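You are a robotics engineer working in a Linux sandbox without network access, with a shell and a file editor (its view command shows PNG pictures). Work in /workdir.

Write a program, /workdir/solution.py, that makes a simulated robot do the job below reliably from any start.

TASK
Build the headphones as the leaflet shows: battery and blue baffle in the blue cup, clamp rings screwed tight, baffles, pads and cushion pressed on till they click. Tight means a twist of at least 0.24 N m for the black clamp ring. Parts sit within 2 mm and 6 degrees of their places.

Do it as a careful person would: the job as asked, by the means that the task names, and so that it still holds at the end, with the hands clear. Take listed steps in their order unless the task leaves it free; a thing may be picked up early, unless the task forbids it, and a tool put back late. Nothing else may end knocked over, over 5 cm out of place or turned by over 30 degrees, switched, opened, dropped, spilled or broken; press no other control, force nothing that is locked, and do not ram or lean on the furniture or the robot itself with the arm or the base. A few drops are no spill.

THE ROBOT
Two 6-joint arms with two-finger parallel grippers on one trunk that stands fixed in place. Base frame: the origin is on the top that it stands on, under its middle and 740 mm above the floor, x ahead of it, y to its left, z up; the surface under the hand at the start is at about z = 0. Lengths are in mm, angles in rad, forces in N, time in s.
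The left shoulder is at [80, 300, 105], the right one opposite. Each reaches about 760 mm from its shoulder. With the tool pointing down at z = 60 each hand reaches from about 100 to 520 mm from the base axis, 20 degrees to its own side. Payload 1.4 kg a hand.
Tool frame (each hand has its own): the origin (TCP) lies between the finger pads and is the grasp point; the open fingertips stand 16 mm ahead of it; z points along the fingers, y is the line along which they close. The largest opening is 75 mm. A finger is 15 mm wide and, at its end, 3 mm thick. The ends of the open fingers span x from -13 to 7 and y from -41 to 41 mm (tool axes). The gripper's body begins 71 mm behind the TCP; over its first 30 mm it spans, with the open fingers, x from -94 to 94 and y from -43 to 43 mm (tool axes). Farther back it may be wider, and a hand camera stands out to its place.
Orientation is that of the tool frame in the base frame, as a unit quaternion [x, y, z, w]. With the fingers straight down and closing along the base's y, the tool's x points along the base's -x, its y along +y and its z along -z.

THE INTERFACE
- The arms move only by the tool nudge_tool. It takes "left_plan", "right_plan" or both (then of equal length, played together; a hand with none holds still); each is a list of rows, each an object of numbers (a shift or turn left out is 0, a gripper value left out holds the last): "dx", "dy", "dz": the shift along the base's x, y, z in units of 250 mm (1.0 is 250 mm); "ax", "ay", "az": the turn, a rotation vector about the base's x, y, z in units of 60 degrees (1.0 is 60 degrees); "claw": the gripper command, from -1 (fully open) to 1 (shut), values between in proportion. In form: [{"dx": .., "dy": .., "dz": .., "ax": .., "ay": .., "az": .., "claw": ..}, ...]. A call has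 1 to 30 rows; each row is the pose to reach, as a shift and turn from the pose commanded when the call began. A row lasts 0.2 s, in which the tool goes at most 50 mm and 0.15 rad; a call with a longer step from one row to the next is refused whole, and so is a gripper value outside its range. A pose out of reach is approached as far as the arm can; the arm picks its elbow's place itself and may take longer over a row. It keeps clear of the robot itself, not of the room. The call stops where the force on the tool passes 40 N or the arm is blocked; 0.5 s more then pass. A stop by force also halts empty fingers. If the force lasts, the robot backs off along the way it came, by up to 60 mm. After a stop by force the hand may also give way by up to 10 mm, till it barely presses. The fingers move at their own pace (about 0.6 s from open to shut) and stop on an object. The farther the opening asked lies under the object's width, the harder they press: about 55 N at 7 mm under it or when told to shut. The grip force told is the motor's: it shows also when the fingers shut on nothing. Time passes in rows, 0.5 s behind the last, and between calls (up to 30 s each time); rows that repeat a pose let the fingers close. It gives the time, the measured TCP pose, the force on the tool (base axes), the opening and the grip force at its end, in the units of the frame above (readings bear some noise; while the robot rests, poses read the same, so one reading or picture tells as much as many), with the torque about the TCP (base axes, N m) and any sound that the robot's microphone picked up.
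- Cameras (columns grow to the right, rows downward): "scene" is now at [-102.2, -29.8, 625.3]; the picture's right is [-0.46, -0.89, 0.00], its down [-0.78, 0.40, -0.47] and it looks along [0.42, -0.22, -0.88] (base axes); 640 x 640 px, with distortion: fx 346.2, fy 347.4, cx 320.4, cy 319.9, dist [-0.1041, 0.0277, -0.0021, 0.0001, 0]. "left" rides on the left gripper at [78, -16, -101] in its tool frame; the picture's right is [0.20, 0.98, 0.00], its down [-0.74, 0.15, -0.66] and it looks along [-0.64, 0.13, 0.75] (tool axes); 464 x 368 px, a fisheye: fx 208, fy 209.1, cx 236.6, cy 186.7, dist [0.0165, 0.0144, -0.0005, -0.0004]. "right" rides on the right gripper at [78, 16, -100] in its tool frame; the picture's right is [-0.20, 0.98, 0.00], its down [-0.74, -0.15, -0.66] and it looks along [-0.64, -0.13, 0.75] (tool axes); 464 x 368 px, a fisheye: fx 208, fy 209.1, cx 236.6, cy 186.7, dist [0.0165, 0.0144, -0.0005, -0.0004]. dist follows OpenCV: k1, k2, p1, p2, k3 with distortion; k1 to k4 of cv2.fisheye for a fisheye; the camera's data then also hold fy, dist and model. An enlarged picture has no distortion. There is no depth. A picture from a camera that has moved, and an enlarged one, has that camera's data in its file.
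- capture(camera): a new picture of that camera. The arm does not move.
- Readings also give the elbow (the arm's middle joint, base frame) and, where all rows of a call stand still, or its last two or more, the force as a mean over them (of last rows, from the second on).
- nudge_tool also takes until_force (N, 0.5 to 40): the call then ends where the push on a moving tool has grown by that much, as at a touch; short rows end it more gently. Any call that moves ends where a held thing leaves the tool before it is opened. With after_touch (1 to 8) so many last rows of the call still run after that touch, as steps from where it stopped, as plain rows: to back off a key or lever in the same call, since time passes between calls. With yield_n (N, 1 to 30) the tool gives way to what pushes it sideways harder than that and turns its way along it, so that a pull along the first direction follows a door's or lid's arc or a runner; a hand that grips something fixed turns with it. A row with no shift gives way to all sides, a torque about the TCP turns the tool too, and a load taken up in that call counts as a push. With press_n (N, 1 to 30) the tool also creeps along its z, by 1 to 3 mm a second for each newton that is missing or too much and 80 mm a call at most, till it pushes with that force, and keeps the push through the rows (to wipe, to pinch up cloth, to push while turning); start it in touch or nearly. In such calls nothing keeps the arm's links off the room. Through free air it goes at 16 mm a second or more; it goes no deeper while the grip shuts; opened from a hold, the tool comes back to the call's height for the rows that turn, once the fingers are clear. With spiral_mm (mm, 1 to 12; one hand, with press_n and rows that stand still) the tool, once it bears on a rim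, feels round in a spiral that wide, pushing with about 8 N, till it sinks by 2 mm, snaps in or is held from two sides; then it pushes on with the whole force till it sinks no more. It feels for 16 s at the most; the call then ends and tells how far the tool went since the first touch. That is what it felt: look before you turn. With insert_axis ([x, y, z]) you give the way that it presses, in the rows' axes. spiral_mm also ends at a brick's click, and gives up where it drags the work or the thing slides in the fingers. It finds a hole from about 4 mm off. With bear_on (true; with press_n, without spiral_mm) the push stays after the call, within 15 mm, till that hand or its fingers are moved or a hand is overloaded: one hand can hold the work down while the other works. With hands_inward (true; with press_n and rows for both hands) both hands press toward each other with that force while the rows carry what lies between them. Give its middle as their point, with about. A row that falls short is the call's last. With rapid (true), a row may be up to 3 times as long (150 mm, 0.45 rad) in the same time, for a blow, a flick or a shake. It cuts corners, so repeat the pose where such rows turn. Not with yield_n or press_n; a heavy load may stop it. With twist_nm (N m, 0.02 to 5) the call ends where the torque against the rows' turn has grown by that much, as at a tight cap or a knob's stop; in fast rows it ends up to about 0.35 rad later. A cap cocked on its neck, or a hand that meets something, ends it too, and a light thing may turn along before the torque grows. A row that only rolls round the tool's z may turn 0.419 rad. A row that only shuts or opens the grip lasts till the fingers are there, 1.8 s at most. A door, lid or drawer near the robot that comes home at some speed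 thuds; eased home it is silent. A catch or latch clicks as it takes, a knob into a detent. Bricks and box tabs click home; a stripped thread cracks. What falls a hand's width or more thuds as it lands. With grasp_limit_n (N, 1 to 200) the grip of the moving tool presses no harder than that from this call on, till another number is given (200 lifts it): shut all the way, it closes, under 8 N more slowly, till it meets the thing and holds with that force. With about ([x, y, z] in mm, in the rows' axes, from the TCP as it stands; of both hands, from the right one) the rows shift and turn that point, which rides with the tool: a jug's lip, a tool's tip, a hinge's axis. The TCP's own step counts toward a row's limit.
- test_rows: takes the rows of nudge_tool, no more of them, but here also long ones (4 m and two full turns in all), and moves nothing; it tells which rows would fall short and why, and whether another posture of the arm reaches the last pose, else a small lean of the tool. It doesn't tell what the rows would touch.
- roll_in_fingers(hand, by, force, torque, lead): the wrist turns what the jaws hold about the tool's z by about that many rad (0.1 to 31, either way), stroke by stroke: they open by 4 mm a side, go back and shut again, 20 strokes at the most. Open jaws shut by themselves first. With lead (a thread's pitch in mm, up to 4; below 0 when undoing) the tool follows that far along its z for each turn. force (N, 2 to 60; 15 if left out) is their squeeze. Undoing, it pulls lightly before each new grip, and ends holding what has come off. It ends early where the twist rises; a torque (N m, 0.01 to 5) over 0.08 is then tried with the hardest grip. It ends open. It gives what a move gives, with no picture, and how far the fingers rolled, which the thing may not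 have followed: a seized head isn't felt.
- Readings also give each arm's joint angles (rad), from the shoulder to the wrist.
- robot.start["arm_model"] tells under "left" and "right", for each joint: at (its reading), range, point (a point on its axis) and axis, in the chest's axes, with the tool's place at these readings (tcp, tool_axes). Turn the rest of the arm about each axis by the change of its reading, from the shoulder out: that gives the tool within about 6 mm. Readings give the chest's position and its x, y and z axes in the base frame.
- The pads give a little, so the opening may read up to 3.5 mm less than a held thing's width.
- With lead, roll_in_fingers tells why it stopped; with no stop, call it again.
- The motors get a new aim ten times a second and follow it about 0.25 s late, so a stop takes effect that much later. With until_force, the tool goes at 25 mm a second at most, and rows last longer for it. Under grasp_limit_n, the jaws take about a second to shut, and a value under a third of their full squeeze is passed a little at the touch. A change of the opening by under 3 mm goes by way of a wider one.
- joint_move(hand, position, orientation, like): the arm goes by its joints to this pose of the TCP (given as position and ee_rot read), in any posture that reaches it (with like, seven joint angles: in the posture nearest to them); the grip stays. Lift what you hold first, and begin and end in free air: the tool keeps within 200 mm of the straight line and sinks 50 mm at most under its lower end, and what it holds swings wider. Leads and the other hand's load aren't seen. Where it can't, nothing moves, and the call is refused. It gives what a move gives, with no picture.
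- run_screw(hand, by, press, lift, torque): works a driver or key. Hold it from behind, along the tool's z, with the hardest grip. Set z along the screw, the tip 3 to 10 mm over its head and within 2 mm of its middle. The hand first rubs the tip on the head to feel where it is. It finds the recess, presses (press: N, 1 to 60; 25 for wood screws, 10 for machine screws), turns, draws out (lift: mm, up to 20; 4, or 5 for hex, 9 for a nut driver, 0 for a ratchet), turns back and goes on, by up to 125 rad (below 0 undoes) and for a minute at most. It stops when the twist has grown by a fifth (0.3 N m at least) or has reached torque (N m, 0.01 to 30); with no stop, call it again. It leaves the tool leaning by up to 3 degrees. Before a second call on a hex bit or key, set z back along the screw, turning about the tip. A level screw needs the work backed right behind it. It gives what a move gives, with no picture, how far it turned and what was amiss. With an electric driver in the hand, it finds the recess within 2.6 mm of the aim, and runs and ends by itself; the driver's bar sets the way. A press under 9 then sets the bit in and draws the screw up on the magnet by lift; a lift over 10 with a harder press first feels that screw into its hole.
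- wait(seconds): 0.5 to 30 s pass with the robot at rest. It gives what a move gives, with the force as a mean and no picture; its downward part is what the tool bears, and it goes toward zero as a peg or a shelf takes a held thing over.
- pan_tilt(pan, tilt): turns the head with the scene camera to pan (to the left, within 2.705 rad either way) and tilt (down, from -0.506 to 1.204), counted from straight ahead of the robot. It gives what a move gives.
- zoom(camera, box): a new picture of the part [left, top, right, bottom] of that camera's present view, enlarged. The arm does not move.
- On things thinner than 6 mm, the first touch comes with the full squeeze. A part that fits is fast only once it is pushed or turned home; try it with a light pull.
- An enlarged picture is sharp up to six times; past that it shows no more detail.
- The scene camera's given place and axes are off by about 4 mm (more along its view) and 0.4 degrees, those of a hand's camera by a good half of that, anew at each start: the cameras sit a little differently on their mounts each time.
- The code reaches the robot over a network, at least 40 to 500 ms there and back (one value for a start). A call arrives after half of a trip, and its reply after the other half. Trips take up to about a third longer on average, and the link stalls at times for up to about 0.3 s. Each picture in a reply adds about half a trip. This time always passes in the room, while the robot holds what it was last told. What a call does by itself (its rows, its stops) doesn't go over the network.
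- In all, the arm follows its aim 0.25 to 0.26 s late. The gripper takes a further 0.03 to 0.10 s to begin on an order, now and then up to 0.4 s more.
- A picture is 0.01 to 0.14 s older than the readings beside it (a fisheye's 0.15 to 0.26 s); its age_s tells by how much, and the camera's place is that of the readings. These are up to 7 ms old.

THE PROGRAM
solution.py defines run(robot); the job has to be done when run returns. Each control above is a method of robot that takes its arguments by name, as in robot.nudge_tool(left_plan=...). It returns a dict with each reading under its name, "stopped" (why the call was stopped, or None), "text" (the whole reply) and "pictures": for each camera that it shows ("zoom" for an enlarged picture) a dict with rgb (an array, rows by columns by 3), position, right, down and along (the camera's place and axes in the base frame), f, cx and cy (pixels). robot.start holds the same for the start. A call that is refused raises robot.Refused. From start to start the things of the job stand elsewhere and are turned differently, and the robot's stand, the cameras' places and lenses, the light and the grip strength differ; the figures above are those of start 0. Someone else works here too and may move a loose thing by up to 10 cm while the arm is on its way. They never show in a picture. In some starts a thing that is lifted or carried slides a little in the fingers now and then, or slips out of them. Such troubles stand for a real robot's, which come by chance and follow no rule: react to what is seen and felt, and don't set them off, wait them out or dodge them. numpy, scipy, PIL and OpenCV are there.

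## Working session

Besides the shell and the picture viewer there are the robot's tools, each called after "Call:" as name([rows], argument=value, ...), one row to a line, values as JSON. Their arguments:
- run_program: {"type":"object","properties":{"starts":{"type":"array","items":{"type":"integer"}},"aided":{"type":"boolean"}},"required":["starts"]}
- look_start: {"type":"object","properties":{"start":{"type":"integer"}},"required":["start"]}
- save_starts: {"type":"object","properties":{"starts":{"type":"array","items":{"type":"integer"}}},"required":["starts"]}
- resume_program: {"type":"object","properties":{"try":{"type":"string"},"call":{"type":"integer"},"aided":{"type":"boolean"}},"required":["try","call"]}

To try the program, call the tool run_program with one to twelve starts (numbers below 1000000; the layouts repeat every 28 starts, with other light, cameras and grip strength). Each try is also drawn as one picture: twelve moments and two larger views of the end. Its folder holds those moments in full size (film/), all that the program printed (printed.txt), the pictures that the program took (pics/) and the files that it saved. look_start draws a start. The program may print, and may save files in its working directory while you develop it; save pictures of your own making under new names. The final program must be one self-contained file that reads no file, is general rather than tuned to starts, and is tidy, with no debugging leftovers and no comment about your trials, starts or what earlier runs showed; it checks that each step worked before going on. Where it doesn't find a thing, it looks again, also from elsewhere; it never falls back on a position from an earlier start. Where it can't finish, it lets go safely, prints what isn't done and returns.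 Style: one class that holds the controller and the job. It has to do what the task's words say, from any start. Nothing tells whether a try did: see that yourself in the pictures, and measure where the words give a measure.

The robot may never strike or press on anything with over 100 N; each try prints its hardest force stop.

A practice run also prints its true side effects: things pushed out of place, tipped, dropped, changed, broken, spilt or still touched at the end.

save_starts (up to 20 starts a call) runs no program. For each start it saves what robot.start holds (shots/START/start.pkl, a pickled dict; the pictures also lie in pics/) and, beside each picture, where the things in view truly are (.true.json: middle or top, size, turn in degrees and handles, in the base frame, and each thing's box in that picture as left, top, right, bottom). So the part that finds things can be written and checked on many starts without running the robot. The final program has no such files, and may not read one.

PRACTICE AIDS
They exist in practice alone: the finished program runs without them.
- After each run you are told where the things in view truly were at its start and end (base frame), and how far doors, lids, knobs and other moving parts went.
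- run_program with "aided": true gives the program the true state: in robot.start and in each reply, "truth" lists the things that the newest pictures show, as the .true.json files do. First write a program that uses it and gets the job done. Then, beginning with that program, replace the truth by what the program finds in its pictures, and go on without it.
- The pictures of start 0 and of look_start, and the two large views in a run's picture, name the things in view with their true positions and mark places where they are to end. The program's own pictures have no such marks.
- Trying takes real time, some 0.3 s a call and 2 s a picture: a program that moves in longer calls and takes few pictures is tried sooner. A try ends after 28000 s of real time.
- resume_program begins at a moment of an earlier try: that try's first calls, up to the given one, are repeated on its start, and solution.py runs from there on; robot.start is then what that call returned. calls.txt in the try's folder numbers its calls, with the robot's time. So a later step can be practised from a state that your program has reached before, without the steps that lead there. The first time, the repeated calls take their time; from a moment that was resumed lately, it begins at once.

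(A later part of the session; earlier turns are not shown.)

```bash
cd /workdir && cat src/80_find.py src/90_job.py
```

```text
    # ------------------------------------------------------------ finding things

    def table_points(self, low, high):
        """A grid on the board and the table between two corners, but for the cups and the leaflet."""
        points = grid(low, high)
        points[:, 2] = BOARD_TOP * on_board(self.board, points)
        x, y, _ = abs(carry(inv(self.place_pose('blue')), points) + [0, 66, 0]).T
        ahead, aside, _ = carry(inv(self.leaflet), points).T
        return points[(np.hypot(x, y - 66) > 45) & ((ahead < -12) | (abs(aside) > 220))]

    def in_sight(self, view, points):
        """Which points are in a view and not behind an arm."""
        camera = view.pose[:3, 3]
        seen = in_frame(view, project(view, points), 25)
        links = np.vstack([self.body(arm, arm.q) for arm in self.arms]) - camera
        links = links[norm(links, axis=1) > 150]
        rays, lengths = unit(points - camera), norm(points - camera, axis=1)
        for link in links:
            along = np.clip(rays @ link, 0, lengths)
            seen &= link @ link + along * (along - 2 * rays @ link) > 40 ** 2
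        seen[seen] = unblocked(view, points[seen])
        return seen

    def fit_frame(self, view, guesses):
        found = locate(view, Record(model=frame_shape(BARE), symmetry=1), guesses, 25, (15, 15, 8, .01, .01, .08))
        T = found.pose
        ray = T[:3, 3] - view.pose[:3, 3]
        return pose(T[:3, 3] + ray * (BOARD_TOP - T[2, 3]) / ray[2]) @ yaw(np.arctan2(T[1, 0], T[0, 0])), found.score

    def find_leaflet(self, view):
        """Finds where along the board's far edge the leaflet stands, by its print."""
        y, z = np.mgrid[-270:270:2., 110:280:4.]
        grey = sample(view.rgb, project(view, carry(self.board @ LEAFLET_AT, np.stack([0 * y, y, z], -1)))).mean(-1)
        ink = abs(np.diff(grey)).mean(1)
        sums = np.convolve(np.minimum(ink, np.median(ink)), np.ones(205), 'valid')
        self.leaflet = self.board @ LEAFLET_AT @ pose((0, y[sums.argmax() + 102, 0], 0))

    def find_frame(self):
        """Finds the headphone frame by its dark cups: first roughly, then with the arms out of the way."""
        for y in 0, -250, 250:
            whole = self.face(np.array([330., y, 0]))
            points = grid((120, -600), (520, 600)) + OVER + [0, 0, BOARD_TOP]
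            spots = likely_spots(whole, CUP, points[in_frame(whole, project(whole, points))])
            for _, (point, _) in zip(range(5), spots):
                view = self.picture('scene', whole, point + [50, 0, 0], 210)
                guesses = [pose((*point[:2], BOARD_TOP)) @ yaw(angle) @ inv(PLACES[place])
                           for place in TINT for angle in (0, -.15, .15)]
                board, score = self.fit_frame(view, guesses)
                if score > .3:
                    self.board, self.leaflet = board, board @ LEAFLET_AT
                    self.make_homes()
                    for arm in self.arms:
                        self.park(arm)
                    whole = self.face(board[:3, 3])
                    self.board, score = self.fit_frame(self.picture('scene', whole, board[:3, 3], 160), [board])
                    if score > .6:
                        self.find_leaflet(whole)
                        self.doubt[30:, 30:] = spread(1, 1, .01)
                        return
                    break
        self.board = None
        raise Setback('the headphone frame is not to be seen')

    def guesses(self, kind, point):
        """The ways in which a part may lie at a point: flat, tipped over a near edge of the board, or awry in a cup."""
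        tips, in_cup = [np.eye(4)], self.place_at(point) in TINT
        for angle in np.arange(0, 8, 1 if in_cup else 2) * pi / 4:
            out, axis = (self.board @ yaw(angle))[:3, :2].T
            if in_cup or np.diff(on_board(self.board, point + np.outer([-kind.radius - 6, 14], out)) * 1) < 0:
                tips += [pose(turn=axis * np.arctan(slope / kind.radius)) for slope in (5, 10, 17)]
        turns = np.arange(12 // kind.symmetry or 1) * pi / 6
        return [self.rest(kind, pose(point) @ tip @ yaw(angle) @ pose(turn=(0, lean, 0)) @ pose(-kind.middle))
                for tip in tips for angle in turns for lean in kind.leans]

    def missing(self, name):
        return sum(step[0] == name for step in self.steps) - sum(part.name == name for part in self.loose)

    def note(self, name, T, merit):
        """Enters a part that was seen, unless better ones were seen in its place or of its kind."""
        kind = KINDS[name]
        part = Record(name=name, kind=kind, pose=T, merit=merit, sure=False)
        rivals = [other for other in self.loose if norm(middle(other) - middle(part)) < max(kind.slim, other.kind.slim)]
        if all(other.merit < merit for other in rivals):
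            self.loose = [other for other in self.loose if not any(other is rival for rival in rivals)] + [part]
            if self.missing(name) < 0:
                self.drop(min((other for other in self.loose if other.name == name), key=lambda other: other.merit))

    def drop(self, part):
        self.loose = [other for other in self.loose if other is not part]

    def search(self, view, points):
        """Notes the parts that a view shows at some points.  Tells which of the points it shows."""
        seen = self.in_sight(view, points)
        for name, kind in KINDS.items():
            spots = likely_spots(view, kind, points[seen] + [0, 0, .8 * kind.height], self.board)
            for _, (point, likeness) in zip(range(3 * (name in dict(self.steps))), spots):
                if any(norm(middle(part) - point) < part.kind.slim + 8 and part.merit > 1.45 for part in self.loose):
                    continue
                found = locate(view, kind, self.guesses(kind, point), kind.radius / 3 + 5, (5, 5, 5, .05, .05, .2))
                T = found.pose
                for _ in range(2):
                    ray = T[:3, 3] - view.pose[:3, 3]
                    T = pose(ray * (self.rest(kind, T) - T)[2, 3] / ray[2]) @ T
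                if found.score > .3 and found.score + likeness > 1.15:
                    self.note(name, T, found.score + likeness)
        return seen

    def survey(self, wanted):
        """Looks for the parts: from the head, then with the hands where the head can't see and, if one of the
        wanted kind is still missing, everywhere."""
        for arm in self.arms:
            self.park(arm)
        points = self.table_points((-70, self.board[1, 3] - 500), (660, self.board[1, 3] + 500))
        whole, unseen = self.face(self.board[:3, 3]), np.ones(len(points), bool)
        for x, y in product((-220, 80), (-300, 0, 300)):
            unseen &= ~self.search(self.picture('scene', whole, carry(self.board, np.array([x, y, 0])), 230), points)
        for todo, names in (unseen, list(KINDS)), (np.ones(len(points), bool), [wanted]):
            todo &= (points[:, 0] > -20) & (points[:, 0] < 620) & (abs(points[:, 1] - self.board[1, 3]) < 450)
            while todo.sum() > 150 and any(self.missing(name) > 0 for name in names):
                few = points[todo][::todo.sum() // 300 + 1]
                point = few[np.exp(-(norm(few[:, None] - few, axis=-1) / 90) ** 2).sum(1).argmax()]
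                gap = norm(points - point, axis=1)
                todo &= gap > 50
                try:
                    arm = self.hover(self.arms, point, (110, 150))
                except Setback:
                    self.recover()
                else:
                    todo[gap < 220] &= ~self.search(self.look(arm), points[gap < 220]) | (gap[gap < 220] > 170)

    # ------------------------------------------------------------ handling

    def choose(self, name, place):
        """The part for a place: one that already lies there, else the one on that side."""
        if self.missing(name) > 0:
            self.survey(name)
        if self.missing(name) > 0:          # it is nowhere else to be seen, so it may have fallen into its place
            self.note(name, self.place_pose(place) @ KINDS[name].seat, 0)
        parts = [part for part in self.loose if part.name == name]
        if not parts:
            raise Setback(f'no {name} is to be seen')
        return max(parts, key=lambda part: (self.place_at(middle(part)) == place, middle(part)[1] * PLACES[place][1, 3]))

    def approach(self, part, goal):
        """Brings a hand over a part.  Returns the grip to take, the part's pose as seen, and the pose at which it
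        has to be set down on its way (None if that grip takes it to its goal)."""
        for _ in range(4):
            options, stop = self.ways(part, goal)
            if not options and not part.sure:
                self.see(self.hover(self.arms, middle(part), (65, 100)), part)
                continue
            option = self.travel(options)
            seen = self.see(option.arm, part)
            T = part.pose @ option.hold
            if norm(change(option.pose, T) * LEVER) < 30:
                if self.strain(option.arm, T[None], option.opening, part)[0] < option.pick + 1.5:
                    return option, seen, stop
        raise Setback(f'no sure grip on the {part.name}')

    def pick(self, part, option, seen):
        """Takes up a part from just over it, after one more look."""
        arm, kind = option.arm, part.kind
        T = seen @ option.hold
        above = carry(seen, kind.skin)[:, 2].max() - carry(T, TIP)[2] + 8
        self.glide(arm, backed_off(T, above), 12)
        seen = self.see(arm, part)
        if norm(change(T, seen @ option.hold) * LEVER) > 12:
            raise Setback(f'the {part.name} has moved')
        self.glide(arm, seen @ option.hold, 4)
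        self.settle(arm, seen @ option.hold)
        self.jaws(arm, 0)
        arm.part, arm.held, arm.width, part.sure = part, option.tip @ inv(self.tool(arm)) @ seen, option.width, False
        self.feel(arm)
        self.glide(arm, pose((0, 0, 22)) @ self.tool(arm), 7)
        self.feel(arm)
        T = self.tool(arm) @ arm.held
        view = self.look(arm, carry(T, kind.middle), kind.radius + 12)
        found = locate(view, kind, [T], 5, (1.5, 1.5, 1.5, .04, .04, .04))
        if found.score > .35:
            arm.held = inv(self.tool(arm)) @ found.pose

    def bring(self, arm, goals, rise):
        """Carries the part in a hand to rise mm over the handiest of some poses, and returns that."""
        poses = goals @ inv(arm.held)
        costs = self.strain(arm, poses, arm.width + 3, arm.part, 4) + np.arange(len(poses)) / 500
        choice = self.travel(self.ranked(arm, poses, costs, rise))
        self.feel(arm)
        return choice.pose @ arm.held

    def let_go(self, arm):
        """Opens the fingers a little, draws them off the part and opens them fully."""
        part, arm.part = arm.part, None
        part.pose = self.tool(arm) @ arm.held
        self.relax(arm)
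        self.jaws(arm, arm.width + 5)
        self.glide(arm, backed_off(self.tool(arm), RISE - 2), 8)
        self.jaws(arm, 75)
        return part

    def set_down(self, arm, goals):
        kind = arm.part.kind
        goal = self.bring(arm, pose((0, 0, 1.5)) @ goals, 15)
        self.check_hold(arm, self.look(arm, carry(self.tool(arm) @ arm.held, kind.middle), kind.radius + 12))
        T = aligned(kind, pose((0, 0, -1.5)) @ goal, self.tool(arm) @ arm.held) @ inv(arm.held)
        self.glide(arm, T, 3)
        self.follow(arm, self.trace(arm, [T] * 3), push=5)
        self.let_go(arm)

    def put_aside(self, arm):
        """Sets the part in a hand down on a free spot of the board, as it hangs."""
        part = arm.part
        part.pose = self.tool(arm) @ arm.held
        hanging = pose(-middle(part)) @ part.pose
        self.set_down(arm, np.array([self.rest(part.kind, pose(spot) @ yaw(k * pi / 3) @ hanging)
                                     for spot in self.free_spots(part)[:80] for k in range(6)]))

    def press(self, arm, T):
        """Presses down at a tool pose, ever harder, till something clicks."""
        for force in 8, 14, 20, 26:
            if not self.clicked:
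                self.follow(arm, self.trace(arm, [T] * 3), push=force)

    def insert(self, arm, place):
        """Seats the part in a hand.  While it is seen to stay proud or aside, lifts it and allows for that drift."""
        kind, drift = arm.part.kind, np.zeros(3)
        self.bring(arm, self.place_pose(place) @ kind.seat @ symmetries(kind), kind.entry + 12)
        self.glide(arm, pose((0, 0, kind.entry + 6)) @ self.sight(arm, place, 1), 3)
        T = self.sight(arm, place, .5)
        for tolerance in 1.1, 1.2, 1.3, 1.5, 1.7:
            T = pose(-drift) @ T
            if place == 'band':             # the cushion's thick side, which hangs lower, is led by the band
                for shift in (-2, 0, 29), (-2, 0, 22), (1.5, 0, 21):
                    self.glide(arm, pose(shift) @ T, 2)
                self.wiggle(arm, T, 21, 12)
                self.glide(arm, pose((0, 0, -2)) @ T, 2)
            else:
                self.wiggle(arm, T, kind.entry + 3.5, kind.proud - 3)
            self.doubt[30:, 30:] += spread(.7, .7, .006)
            if kind.clicks:
                self.press(arm, self.tool(arm))
            if self.clicked == kind.clicks:  # it has clicked in; or a ring has caught its thread, and tugs at it
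                return
            T = self.sight(arm, place, .5)
            off = change(T @ arm.held, self.tool(arm) @ arm.held)[:3]
            if not kind.clicks and max(norm(off[:2]), off[2] - kind.proud) < tolerance + kind.proud / 3:
                return
            drift = np.clip(drift + off * [.7, .7, 0], -2.5, 2.5)
            self.glide(arm, pose((0, 0, kind.entry + 6) - drift) @ T, 3)
        raise Setback(f'the {arm.part.name} does not go into its place')

    def look_over(self, place):
        """Brings an empty hand over a place."""
        return self.hover(self.arms, carry(self.place_pose(place), OVER), (65, 110))

    def assemble(self, name, place):
        """Brings a part to its place, by way of a stopover if no one grip can, and checks that it sits there."""
        kind = KINDS[name]
        for arm in self.arms:
            if arm.part:                    # after a setback: begin anew, with a free view of the place
                self.put_aside(arm)
                self.watch(self.look_over(place), place, 1)
        for _ in range(5):
            part = self.choose(name, place)
            if self.place_at(middle(part)) == place:
                if self.clicked if kind.clicks else self.examine(self.look_over(place), part, place, 1):
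                    break
            option, seen, stop = self.approach(part, self.place_pose(place) @ kind.seat)
            self.pick(part, option, seen)
            if stop is not None:
                self.set_down(option.arm, stop @ symmetries(kind))
                continue
            self.insert(option.arm, place)
            self.let_go(option.arm)
            if self.clicked if kind.clicks else self.examine(option.arm, part, place, .7):
                break
        else:
            raise Setback(f'the {name} does not get to its place')
        self.drop(part)
        if place != 'band' and kind.seat[2, 3] > 20:
            self.models[place] = shape(*self.models[place].solids, *shifted(kind.model, kind.seat[:3, 3], kind.clicks))

    # ------------------------------------------------------------ screwing

    def ring_poses(self, arm, place):
        """Upright tool poses round the ring of a cup, 0.1 rad apart, in the order in which they screw it down."""
        ring = self.place_pose(place) @ KINDS['ring'].seat
        outward = np.arctan2(*(ring[:2, 3] - arm.chain.base)[::-1])
        grip = grip_pose(pose((0, 0, 7)), 0)
        return np.array([pose(ring[:3, 3]) @ yaw(outward - angle) @ grip for angle in np.arange(-13, 14) * .1])

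    def grip_ring(self, arm, place, share):
        """Brings the open fingers to the beginning of a stroke and shuts them on the ring."""
        self.watch(arm, place, share)
        poses = self.ring_poses(arm, place)
        self.glide(arm, poses[0], 5)
        self.settle(arm, poses[0])
        self.jaws(arm, 0, 25)
        if abs(arm.opening - 53) > 4:
            raise Setback('the clamp ring is not between the fingers')
        self.follow(arm, self.trace(arm, poses[[0, 0]]), push=10)
        return poses

    def screw(self, place):
        """Runs the ring of a cup down, bearing on it so that its baffle stays clicked in, and tightens it."""
        arm = min(self.arms, key=lambda arm: norm(self.place_pose(place)[:2, 3] - arm.chain.base))
        self.travel([Record(arm=arm, pose=self.ring_poses(arm, place)[0], rise=25, opening=64)])
        stiff = False
        for stroke in range(12):
            poses = self.grip_ring(arm, place, .7 if stroke else 1)
            if stiff:                       # the proof: a slow short turn has to meet the full twist
                path = self.trace(arm, [moved(poses[0], change(poses[0], poses[1]) * .4 * k) for k in range(1, 21)])
                tight = self.follow(arm, path, push=10, twist_nm=PROOF_TWIST)
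            else:
                tight = self.follow(arm, self.trace(arm, poses[1:]), push=10, twist_nm=RUN_TWIST)
            done, stiff = stiff and tight, tight
            self.doubt[30:, 30:] += spread(.7, .7, .008)
            self.press(arm, self.tool(arm))
            self.relax(arm)
            self.jaws(arm, 64)
            if done and self.clicked:
                break
            here = norm(change(poses, self.tool(arm))[:, 3:], axis=1).argmin()
            self.follow(arm, self.trace(arm, pose((0, 0, 3)) @ poses[here::-1]))
        else:
            raise Setback('a clamp ring does not get tight')
        self.glide(arm, pose((0, 0, 35)) @ self.tool(arm), 8)
        self.anchor(arm)
        self.models[place] = shape(*self.models[place].solids, *CLAMP)
        self.watch(arm, place, 1)

    # ------------------------------------------------------------ the job

    def is_home(self, arm):
        """Whether the part in a hand has clicked in or is down in its cup, and so may not be lifted."""
        kind, T = arm.part.kind, self.tool(arm) @ arm.held
        gap = min(norm((T - self.place_pose(place) @ kind.seat)[:3, 3]) for place in TINT)
        return self.clicked if kind.clicks else gap < kind.proud + 2.5

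    def recover(self):
        """After a setback: lets go of what isn't properly held, and draws low hands up."""
        for part in self.loose:
            part.sure = False
        for arm in self.arms:
            if arm.part and (abs(arm.opening + 1 - arm.width) > 5 or self.is_home(arm)):
                part, arm.part = arm.part, None
                part.pose = self.rest(part.kind, self.tool(arm) @ arm.held)
            if not arm.part and arm.opening < 70:
                self.jaws(arm, arm.opening + 8)
            if carry(self.tool(arm), TIP)[2] < 70:
                self.shift(arm, (0, 0, 40))
            if arm.adrift:
                self.anchor(arm)

    def attempt(self, action, *arguments):
        """Does a step, anew after each setback."""
        self.shunned = []
        for tries_left in range(7, -1, -1):
            try:
                if tries_left < 7:
                    self.recover()
                return action(*arguments)
            except Setback:
                if not tries_left:
                    raise

    def prepare(self):
        if self.board is None:
            for arm in self.arms:
                self.anchor(arm)
            self.find_frame()
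        for arm in self.arms:
            if not arm.calibrated:
                self.calibrate(arm)
        self.survey(self.steps[0][0])

    def withdraw(self):
        for arm in self.arms:
            if arm.part:
                self.put_aside(arm)
        for arm in self.arms:
            self.park(arm)

    def do_steps(self):
        while self.steps:
            name, place = self.steps[0]
            if name == 'screw':
                self.attempt(self.screw, place)
            else:
                self.clicked = not KINDS[name].clicks
                self.attempt(self.assemble, name, place)
            self.steps.pop(0)

    def build(self):
        try:
            self.attempt(self.prepare)
            self.do_steps()
            print('The headphones are built.')
        except Setback as setback:
            print(f'Gave up, as {setback}.  Not done:', ', '.join(f'{name} ({place})' for name, place in self.steps))
        try:
            self.recover()
            if self.board is not None:
                self.attempt(self.withdraw)
        except Setback as setback:
            print(f'The hands are not drawn back, as {setback}.')


def run(robot):
    HeadphoneBuilder(robot).build()
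```

```bash
cd /workdir && cat solution.py && cat dev/lab.py && cat dev/cu.py dev/st dev/fk && ls dev start0 runs | head -150
```

```text
import os,sys; os.environ['OMP_NUM_THREADS']=os.environ['OPENBLAS_NUM_THREADS']='1'; sys.path.insert(0,'/workdir/dev')
from lab import *
class Part(Lab):
    def do_steps(s):
        s.steps=[x for x in s.steps if x[0]=='cushion' or s.n%28 in (3,24,6) and x[0] in ('felt','battery')]
        super().do_steps()
def run(robot): lab_run(robot,cls=Part)
from core import *
import time,traceback
NAMES={'battery':'battery','module':'module','felt':'felt','blue baffle':'blue baffle','red baffle':'red baffle','driver':'driver','grille':'grille','clamp':'ring','ear pad':'pad','cushion':'cushion'}
D6=np.array([1,1,1,57.3,57.3,57.3])
def kind_of(t): return next((n for k,n in NAMES.items() if k in t['name']),None)
def true_pose(t):
    n=kind_of(t); return pose(t['centre'])@yaw(np.radians(t['yaw'])+(pi/2 if n=='cushion' else 0))@pose(-KINDS[n].middle)
class Base(HeadphoneBuilder):
    def __init__(s,robot):
        s.start_log(robot); super().__init__(robot)
    def start_log(s,robot):
        s.log=[]; s.views=[]; s.truth=robot.start.get('truth'); s.n=int(os.getcwd().split('start')[-1].split('_')[0]); s.f=open('log.txt','w'); s.tag=''
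    def p(s,*a): print('[%d %.0f]'%(len(s.log),s.readings['time_s']),*a,file=s.f,flush=True)
    def call(s,c,**k):
        r=super().call(c,**k)
        if r.get('truth'): s.truth=r['truth']
        s.log.append(dict(c=c,k=k,r={a:b for a,b in r.items() if a!='pictures'},q=[a.q for a in s.arms],aim=[a.aim for a in s.arms]))
        known=('taken','time_s','left_','right_','chest','head','text','pictures','truth','stopped')
        ex={a:b for a,b in r.items() if not a.startswith(known) and 'joints allow' not in a and 'times; it has' not in a}
        if c!='test_rows' and (ex or r.get('stopped')): s.p('  !',c,r.get('stopped'),ex)
        if c=='test_rows' and 'fall short' in r['text']: s.p('  ! test',r['text'][:160])
        return r
    def picture(s,camera,view,point=None,radius=None):
        v=super().picture(camera,view,point,radius); v.i=len(s.log); v.raw=v.lens['rgb']; s.last_view=v; fn=sys._getframe(2).f_code.co_name
        arm=[a for a in s.arms if a.name==camera]
        s.views.append(dict(i=v.i,cam=camera,pose=v.pose,lens={k:x for k,x in v.lens.items() if k!='rgb'},tag=s.tag,fn=fn,point=point,qs=[a.q for a in s.arms],error=s.error,truth=s.truth,**(dict(q=arm[0].q,tool=s.tool(arm[0]),mount=arm[0].mount,opening=arm[0].opening,held=arm[0].held) if arm else {})))
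        return v
    def show(s,v,items,tag=''): cv2.imwrite('v%03d_%s.jpg'%(v.i,tag),drawv(v,items,1,v.rgb.shape[0]!=640)[...,::-1],[1,88])
    def save(s): pickle.dump(dict(log=s.log,views=s.views,board=s.board,error=s.error,doubt=s.doubt,chains=[a.chain for a in s.arms]),open('data.pkl','wb'))

def loadrun(name):
    d='/workdir/runs/'+name; D=Record(**pickle.load(open(d+'/data.pkl','rb'))); D.dir=d; D.n=int(name.split('start')[-1].split('_')[0]); return D
def getv(D,m):
    f=sorted(glob.glob(D.dir+'/pics/*.png'),key=lambda f:int(os.path.basename(f).split('_')[0]))[-len(D.views):][[x['i'] for x in D.views].index(m['i'])]; raw=cv2.imread(f)[...,::-1].copy()
    v=Record(**m); v.raw=raw; v.lens=dict(v.lens,rgb=raw); v.rgb=cv2.GaussianBlur(raw.astype(np.float32),(0,0),.7); v.blockers=[]; v.softened={}
    if 'tool' in m: v.blockers=[lambda p:hand_distance(carry(inv(m['tool']),p),m['opening'])-.6]
    return v

STATE=('error','doubt','arms','board','leaflet','loose','models','steps','clicked','shunned')
class Lab(Base):
    """the real program with logging, pictures and checkpoints"""
    stop_at=None; patience=5
    @classmethod
    def make(cls,robot):
        if robot.start['time_s']<1: return cls(robot)
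        b=cls.__new__(cls); b.start_log(robot); b.robot=robot
        fs=glob.glob('/workdir/runs/*_start%d/ck/*.pkl'%b.n); f=min(fs,key=lambda f:(round(abs(float(os.path.basename(f)[:-4])-robot.start['time_s']),1),-os.path.getmtime(f)))
        st=pickle.load(open(f,'rb')); robot.start.setdefault('pictures',{})['scene']=st.pop('scene'); b.__dict__.update(st); b.read(robot.start); b.p('resumed',f,b.steps[:1]); b.resumed=True
        if 'leaflet' not in st: b.leaflet=b.board@LEAFLET_AT
        for p in b.loose: p.kind=KINDS[p.name]
        return b
    def ck(s):
        os.makedirs('ck',exist_ok=True); st={k:getattr(s,k) for k in STATE}; st['scene']={'position':s.robot.start['pictures']['scene']['position']}
        pickle.dump(st,open('ck/%.1f.pkl'%s.readings['time_s'],'wb'))
    def attempt(s,action,*a):
        if action.__name__=='prepare' and getattr(s,'resumed',0): return
        if s.stop_at is not None and len(STEPS)-len(s.steps)>=s.stop_at and a: raise Setback('stop_at')
        if a: s.call('wait',seconds=.5); s.ck()
        s.p('STEP',action.__name__,*a,'cpu %.0f'%time.process_time()); s.tag=str(a[0] if a else '')
        n=[0]
        def act(*a):
            try: return action(*a)
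            except Setback as e:
                s.p('SETBACK',e,[f.name for f in traceback.extract_tb(e.__traceback__)][2:-1]); n[0]+=1
                if n[0]>=s.patience: raise KeyError('patience')
                raise
        return super().attempt(act,*a)
    def near(s,name,p,r=60): return [(t['centre'],t['tilt']) for t in s.truth or [] if kind_of(t)==name and norm(np.array(t['centre'][:2])-p[:2])<r]
    def fit_frame(s,v,g): r=super().fit_frame(v,g); s.p('frame',r[0][:2,3],'%.2f %.2f'%(np.degrees(np.arctan2(r[0][1,0],r[0][0,0])),r[1])); return r
    def survey(s,w):
        n=len(s.views); super().survey(w); s.p('survey',len(s.views)-n,'views; missing',{k:s.missing(k) for k in KINDS if s.missing(k)},[(p.name,round(float(p.merit),2)) for p in s.loose if p.merit<1.4])
    def find_fingers(s,arm): m=arm.mount; r=super().find_fingers(arm); s.p('fingers',arm.name,r,change(m,arm.mount)[:3],'%.2f'%arm.fingers); return r
    def fix(s,arm,v):
        place=min(PLACES,key=lambda p:norm((s.place_pose(p)-s.tool(arm))[:2,3])); wide=v.lens.get('model')=='fisheye'
        T=inv(s.place_pose(place))@s.tool(arm); r=super().fix(arm,v); d=change(T,inv(s.place_pose(place))@s.tool(arm))*D6
        s.p(' fix','W' if wide else 'c',place,r,'%.2f %d'%(LAST[0].score,LAST[0].count),d[:3].round(1),'%.1f'%norm(d[3:]),'F',(s.error[30:]*[1,1,57.3]).round(1))
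        s.views[-1].update(fixed=v.pose,frame=s.frame_pose(),left=len(s.steps))
        if wide or not arm.part: s.show(v,[(frame_shape(s.models),s.frame_pose())],'fix')
        return r
    def see(s,arm,part):
        P=part.pose; n=len(s.views); s.first=None
        try: r=super().see(arm,part); s.p(' see',part.name,arm.name,'%.2f'%LAST[0].score,(change(P,r)*D6).round(1),'tilt %.0f'%np.degrees(tilt(r)),'dz %.1f'%(r-s.rest(part.kind,r))[2,3]); s.views[-1].update(name=part.name,found=r,guess=P); s.show(s.last_view,[(part.kind.model,r)],'see'); return r
        except Setback: s.p(' see FAILED',part.name,middle(part),s.near(part.name,middle(part),150)); raise
    def approach(s,part,goal):
        o,seen,stop=r=super().approach(part,goal); s.p(' option',o.arm.name,'cost %.1f pick %.1f pitch %.2f'%(o.cost,o.pick,tilt(o.hold@pose(turn=(pi,0,0)))),'at',middle(part).round(),'stop',None if stop is None else stop[:3,3].round()); return r
    def pick(s,part,o,seen):
        super().pick(part,o,seen); a=o.arm; s.p(' held %.2f'%LAST[0].score,(change(inv(o.hold),a.held)*D6).round(1),a.opening); s.views[-1].update(name=part.name,found=s.tool(a)@a.held); s.show(s.last_view,[(part.kind.model,s.tool(a)@a.held)],'held')
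    def check_hold(s,arm,v):
        H=arm.held
        try: super().check_hold(arm,v)
        finally:
            s.hold_score=LAST[0].score
            if arm.held is not H: s.p(' SLID',(change(H,arm.held)*D6).round(1))
    def sight(s,arm,place,share):
        try: T=super().sight(arm,place,share); s.p(' off %.2f'%s.hold_score,(change(T@arm.held,s.tool(arm)@arm.held)*D6).round(1)); return T
        finally: v=s.last_view; v.blockers=v.blockers[:1]; s.show(v,[(arm.part.kind.model,s.tool(arm)@arm.held)],'sight')
    def examine(s,arm,part,place,share):
        r=super().examine(arm,part,place,share); K=part.kind; S=aligned(K,s.place_pose(place)@K.seat,part.pose)
        s.p('EXAMINE',part.name,r,'%.2f'%LAST[0].score,(change(S,part.pose)*D6).round(1),s.near(part.name,S[:3,3])); s.show(s.last_view,[(K.model,part.pose)],'exam'); return r
    def grip_ring(s,arm,place,share):
        r=super().grip_ring(arm,place,share); s.p(' ring',arm.name,arm.opening,[(t['name'][:6],t['centre'],t['yaw']) for t in s.truth or [] if ('clamp' in t['name'] or 'baffle' in t['name']) and norm(np.array(t['centre'][:2])-s.place_pose(place)[:2,3])<30]); return r
    def follow(s,arm,path,*a,**k):
        q=arm.q; r=super().follow(arm,path,*a,**k)
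        if 'twist_nm' in k: s.p(' stroke',k['twist_nm'],r,'dq6 %.2f'%(arm.q[5]-q[5]),s.readings[arm.name+'_torque'],s.readings[arm.name+'_force'])
        return r
import core
LAST=[None]; _fit=core.fit
def _logged(*a,**k): LAST[0]=_fit(*a,**k); return LAST[0]
core.fit=_logged
def lab_run(robot,stop_at=None,cls=Lab):
    b=cls.make(robot); b.stop_at=stop_at
    try: b.build()
    except Exception: b.p(traceback.format_exc()[-1200:])
    finally:
        b.p('END cpu %.0f'%time.process_time(),b.steps[:1]); b.save(); robot.pan_tilt(pan=2.5,tilt=-.5)
from lab import *
D=loadrun(sys.argv[1]); a,b=int(sys.argv[2]),int(sys.argv[3]); name=sys.argv[4] if len(sys.argv)>4 else 'cushion'; K=KINDS[name]
for i,e in enumerate(D.log,1):
    if a<=i<=b:
        t=[(x['centre'],x['yaw'],x['tilt']) for x in e['r'].get('truth') or [] if kind_of(x)==name]; m=[m for m in D.views if m['i']==i]; s=''
        if m and m[0].get('held') is not None and m[0]['opening']<45: T=m[0]['tool']@m[0]['held']; s='held %s %.0f'%(carry(T,K.middle).round(),np.degrees(tilt(T)))
        if m and 'found' in m[0]: T=m[0]['found']; s+=' found %s %.0f'%(carry(T,K.middle).round(),np.degrees(tilt(T)))
        r=e['r']; side='left' if 'left_plan' in e['k'] else 'right'
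        print(i,e['c'],m[0]['fn'] if m else len(e['k'].get(side+'_plan',[])),t if m else '',s,(r[side+'_position'],r[side+'_force'],r[side+'_grip_width']) if e['c']=='nudge_tool' else '',r.get('heard') or '')
#!/bin/bash
# st RUN_START 'step pattern' [lines] [width]
awk -v p="STEP.*$2" '/STEP/{f=($0~p)} f' /workdir/runs/$1*/log.txt | grep -v "${V:- fix . .* True}" | sed 's/\.0,/,/g; s/\.0)/)/g; s/\.0]/]/g; s/  */ /g; s/\. / /g; s/\[ /[/g; s/hand would fall short//' | cut -c1-${4:-170} | head -${3:-40}
#!/bin/bash
# fk seed layouts...
cd /workdir/dev; export OMP_NUM_THREADS=1 OPENBLAS_NUM_THREADS=1; s=$1; shift
echo "$@" | tr ' ' '\n' | xargs -P 2 -n 1 python3 fake.py $s 2>&1 | sort -n | cut -c1-${W:-420}
dev:
__pycache__
body.py
core.py
cu.py
cush.pkl
dbg.py
ed.py
exp20.py
exp27.py
exp30.py
fake.py
fk
lab.py
layouts.pkl
lg
mont.py
offl.py
seated.py
st
stub.py
tcush.py
truths.py
tsurvey.py
vm.py

runs:
003_start1
004_start2
005_start3
005_start4
006_start14
006_start2
006_start20
006_start22
006_start23
006_start7
007_start4
007_start7
008_start0
008_start2
008_start9
009_start0
009_start2
009_start4
009_start9
010_start18
010_start20
011_start20
012_start20
013_start20
014_start20
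015_start20
016_start20
017_start20
018_start20
019_start20
020_start20
021_start20
022_start20
023_start20
024_start28
024_start30
024_start33
024_start35
024_start39
024_start42
024_start45
024_start49
024_start50
024_start54
025_start46
025_start48
026_start36
026_start41
026_start46
026_start47
026_start48
026_start53
027_start41
027_start46
027_start48
027_start53
028_start36
028_start41
028_start46
028_start47
028_start48
028_start53
029_start56
029_start58
029_start59
029_start61
029_start63
029_start70
030_start20
030_start21
030_start3
031_start100
031_start101
031_start105
031_start108
031_start110
031_start86
031_start87
031_start89
031_start91
031_start95
031_start96
031_start98
032_start100
032_start101
032_start105
032_start108
032_start110
032_start44
032_start86
032_start87
032_start89
032_start90
032_start95
032_start98

start0:
pics
```

```bash
cd /workdir && dev/st 032_start98 'cushion' 140 170
```

```text
[58 93] STEP assemble cushion band cpu 30
[64 107] see cushion right 0.64 [-6.1 -5.7 -4.7 0 2.7 1.2] tilt 89 dz -4.6
[64 107] option right cost 5.1 pick 0.3 pitch 1.57 at [374 -354 21.] stop [416 -188 10.]
[66 114] see cushion right 0.95 [-1.2 0.1 -4.2 -0 0.3 0.2] tilt 89 dz -4.3
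[70 121] held 0.88 [-0 -0.4 0.2 0.8 0.2 -0.3] 30.1
[83 149] see cushion right 0.93 [-1.9 -4.1 0 1.9 -3.3 2.1] tilt 44 dz -2.8
[83 149] option right cost 12.6 pick 10.5 pitch 0.39 at [415 -195 27.] stop [420 -200 12.]
[85 152] see cushion right 0.88 [0.9 0.7 -2.8 0.2 -0.1 0.1] tilt 44 dz -2.8
[91 160] held 0.78 [-0.3 -4.1 1.4 12.1 4.4 0.5] 18.9
[104 184] see cushion right 0.62 [-0.1 -0.2 1.1 -1.6 0.5 -0.2] tilt 2 dz -3.4
[104 184] option right cost 14.8 pick 2.2 pitch 0.60 at [417 -192 29.] stop None
[106 188] see cushion right 0.60 [0.1 0.7 -4.6 0 0.4 -0.2] tilt 2 dz -4.9
[112 196] held 0.56 [0.5 -0.5 -0.5 0.1 0.1 0.3] 19.2
[116 202] off 0.64 [0.5 3.3 29.1 -0.2 0.9 0 ]
[119 204] off 0.61 [-1.7 1 26 0.1 0.2 0.1]
[124 219] ! nudge_tool None {'heard': 'snap'}
[126 221] ! nudge_tool None {'heard': 'pop'}
[134 239] see cushion left 0.88 [2.2 -5.5 1.2 0.2 0.3 -0.2] tilt 0 dz 2.4
[134 239] option left cost 5.9 pick 2.9 pitch 0.20 at [466 64 30.] stop None
[136 242] see cushion left 0.86 [-0 -0 -0 -0 -0 -0.] tilt 0 dz 2.4
[139 247] ! nudge_tool None {'heard': 'snap'}
[140 247] held 0.62 [-3.9 -0.8 -0.3 -0.3 0.6 0.4] 19.2
[143 249] fix W band False 0.27 99 [0 0 0.] 0.0 F [0.1 -0.2 0.8]
[144 249] fix c band False 0.25 20 [0 0 0.] 0.0 F [0.1 -0.2 0.8]
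[144 249] SLID [4.7 0.4 0.8 -1.3 0.4 2.9]
[144 249] SETBACK the place of the cushion is not to be made out ['insert', 'sight']
[145 251] ! nudge_tool None {'heard': 'pop'}
[146 253] ! nudge_tool None {'left hand out of reach, approached as far as the arm can': 'row 5 (row 5: joint 4 at its end (1 is at the shoulder); short by 8.0 mm and 0.0
[150 263] see cushion left 0.75 [-4.9 -0.8 0.3 0.6 3.9 1.7] tilt 5 dz 0.5
[150 263] option left cost 7.8 pick 4.2 pitch 0.40 at [463 66 28.] stop None
[152 266] see cushion left 0.90 [-2.5 -2 -1.4 1.1 3.3 -0.6] tilt 8 dz -0.8
[155 271] ! nudge_tool None {'heard': 'snap'}
[158 274] held 0.23 [-2.2 0.9 3.9 -0.3 -0.4 0.7] 20.2
[161 276] fix W band False 0.24 87 [0 0 0.] 0.0 F [0.1 -0.2 0.8]
[162 276] fix c band False 0.28 14 [0 0 0.] 0.0 F [0.1 -0.2 0.8]
[162 276] SLID [-4 0.9 -3.9 -4.2 -0.6 0.7]
[162 276] SETBACK the place of the cushion is not to be made out ['insert', 'sight']
```

```bash
cd /workdir && export PYTHONPATH=$PYTHONPATH:dev; python3 dev/cu.py 032_start98 116 140; echo; for s in 87 90 95 86 101 110 105; do echo == $s; dev/st 032_start$s cushion 200 150 | grep -E "off |heard|SETBACK|END" | tail -8; done; cat runs/032_start87/printed.txt | head; ls runs/032_start98
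```

```text
116 zoom watch [([464.0, 69.0, 56.0], -90.0, 2)] held [466.  74.  57.] 1  
117 nudge_tool 3   ([471.3, 66.9, 76.8], [-5.4, -3.9, -0.7], 19.2) 
118 capture watch [([462.0, 66.0, 53.0], -90.0, 1)] held [464.  70.  53.] 0  
119 zoom watch [([462.0, 66.0, 53.0], -90.0, 1)] held [464.  71.  53.] 0  
120 nudge_tool 3   ([469.2, 64.1, 73.6], [6.6, 3.5, 0.6], 19.2) 
121 nudge_tool 3   ([468.4, 64.6, 71.9], [5.7, 4.0, 1.9], 19.2) 
122 nudge_tool 5   ([472.9, 65.5, 74.7], [-6.3, -2.5, -2.0], 19.2) 
123 nudge_tool 30   ([471.2, 64.2, 59.2], [3.5, 2.7, 1.2], 19.2) 
124 nudge_tool 9   ([471.2, 65.5, 52.1], [9.9, 5.6, 4.8], 19.2) snap
125 nudge_tool 2   ([471.5, 65.0, 52.1], [-1.3, -0.6, -0.6], 19.2) 
126 nudge_tool 1   ([471.6, 65.5, 52.2], [0.1, -0.6, 0.7], 25.3) pop
127 nudge_tool 8   ([471.1, 64.5, 91.7], [-6.0, -4.2, -2.2], 25.3) 
128 nudge_tool 1   ([470.9, 64.2, 92.1], [-3.3, -2.7, -0.9], 74.5) 
129 test_rows 12    
130 nudge_tool 30   ([280.1, -361.7, 124.8], [2.9, 0.5, 1.0], 74.5) 
131 nudge_tool 1   ([177.8, 500.0, 126.8], [-0.3, -0.7, 0.5], 30.3) 
132 test_rows 10    
133 nudge_tool 25   ([470.7, 77.2, 82.2], [-6.6, 2.6, -2.1], 30.3) 
134 zoom see [([463.0, 63.0, 28.0], -90.0, 0)]  found [466.  64.  30.] 0  
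135 nudge_tool 3   ([473.8, 74.0, 63.4], [3.2, -1.7, 1.3], 30.3) 
136 zoom see [([463.0, 63.0, 28.0], -90.0, 0)]  found [466.  64.  30.] 0  
137 nudge_tool 8   ([473.4, 72.8, 44.4], [3.5, -1.4, 1.7], 30.3) 
138 nudge_tool 1   ([473.5, 70.7, 44.7], [0.7, -0.3, 1.2], 19.2) 
139 nudge_tool 5   ([475.1, 71.3, 57.1], [-1.7, 1.6, -2.8], 19.2) snap
140 zoom pick [([465.0, 61.0, 40.0], -93.0, 0)] held [467.  65.  42.] 1 found [468.  67.  43.] 0  

== 87
[193 310] off 0.48 [-0.4 1.2 27.7 0.8 1.6 2.6]
[196 312] off 0.69 [-1.5 -0.8 22.1 -0.4 0.8 0.3]
[202 329] ! nudge_tool None {'heard': 'snap'}
== 90
[151 226] SETBACK the cushion is not where it was ['approach', 'approach', 'see']
[191 303] off 0.45 [0.7 -6.4 29.2 -0.5 -1.2 -1.4]
[194 305] off 0.55 [0.3 1 27.3 0.1 -0 0.1]
[199 318] ! nudge_tool None {'heard': 'snap'}
== 95
[74 165] SETBACK the cushion has slid in the fingers ['set_down', 'check_hold']
[108 232] off 0.67 [0.3 -0 28.2 0.2 0.4 0.1]
[111 234] off 0.56 [-2.4 0.9 23.2 -0.1 0.6 0.1]
[116 250] ! nudge_tool None {'heard': 'snap'}
== 86
[180 444] SETBACK the cushion does not get to its place []
[232 581] off 0.72 [-2 -0.1 28.1 0.6 0.9 -0.4]
[235 585] off 0.78 [-1.4 0.7 21.8 0.4 0.6 -0.2]
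[240 602] ! nudge_tool None {'heard': 'snap'}
== 101
[177 364] SETBACK the cushion does not get to its place []
[220 445] off 0.47 [-0.4 2.8 29.8 1.2 0.7 0.8]
[223 448] off 0.65 [-0.9 1.4 25.6 0.4 0.5 0.2]
[229 467] ! nudge_tool None {'heard': 'snap'}
== 110
[196 428] SETBACK the cushion does not get to its place []
[317 668] SETBACK the cushion does not get to its place []
[438 909] SETBACK the cushion does not get to its place []
[507 1044] off 0.71 [1.5 2.6 29.8 -0.1 0.4 -0.1]
[510 1047] off 0.68 [1 2.6 29.2 0.9 1.3 -0.9]
[521 1073] off 0.73 [-4.5 1.8 18.4 0.9 -0.7 -0.1]
[527 1092] ! nudge_tool None {'heard': 'snap'}
== 105
[241 399] ! nudge_tool None {'heard': 'pop'}
[260 436] SETBACK the cushion has moved ['pick']
[271 450] ! nudge_tool None {'heard': 'snap'}
[277 454] SETBACK the place of the cushion is not to be made out ['insert', 'sight']
[278 455] ! nudge_tool None {'heard': 'pop'}
[295 470] SETBACK the place of the cushion is not to be made out ['insert', 'sight']
 try: T=super().sight(arm,place,share); s.p(' off %.2f'%s.hold_score,(change(T@arm.held,s.tool(arm)@arm.held)*D6).round(1)); return T
[295 470] END cpu 110 [('cushion', 'band')]
The headphones are built.
calls.txt
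ck
data.pkl
film
film.png
log.txt
pics
printed.txt
solution.py
v016_fix.jpg
v017_fix.jpg
v021_fix.jpg
v022_fix.jpg
v025_fix.jpg
v026_fix.jpg
v033_fix.jpg
v034_fix.jpg
v038_fix.jpg
v039_fix.jpg
v043_fix.jpg
v044_fix.jpg
v064_see.jpg
v066_see.jpg
v070_held.jpg
v083_see.jpg
v085_see.jpg
v091_held.jpg
v104_see.jpg
v106_see.jpg
v112_held.jpg
v115_fix.jpg
v116_sight.jpg
v118_fix.jpg
v119_sight.jpg
v134_see.jpg
v136_see.jpg
v140_held.jpg
v143_fix.jpg
v144_sight.jpg
v150_see.jpg
v152_see.jpg
v158_held.jpg
v161_fix.jpg
v162_sight.jpg
```

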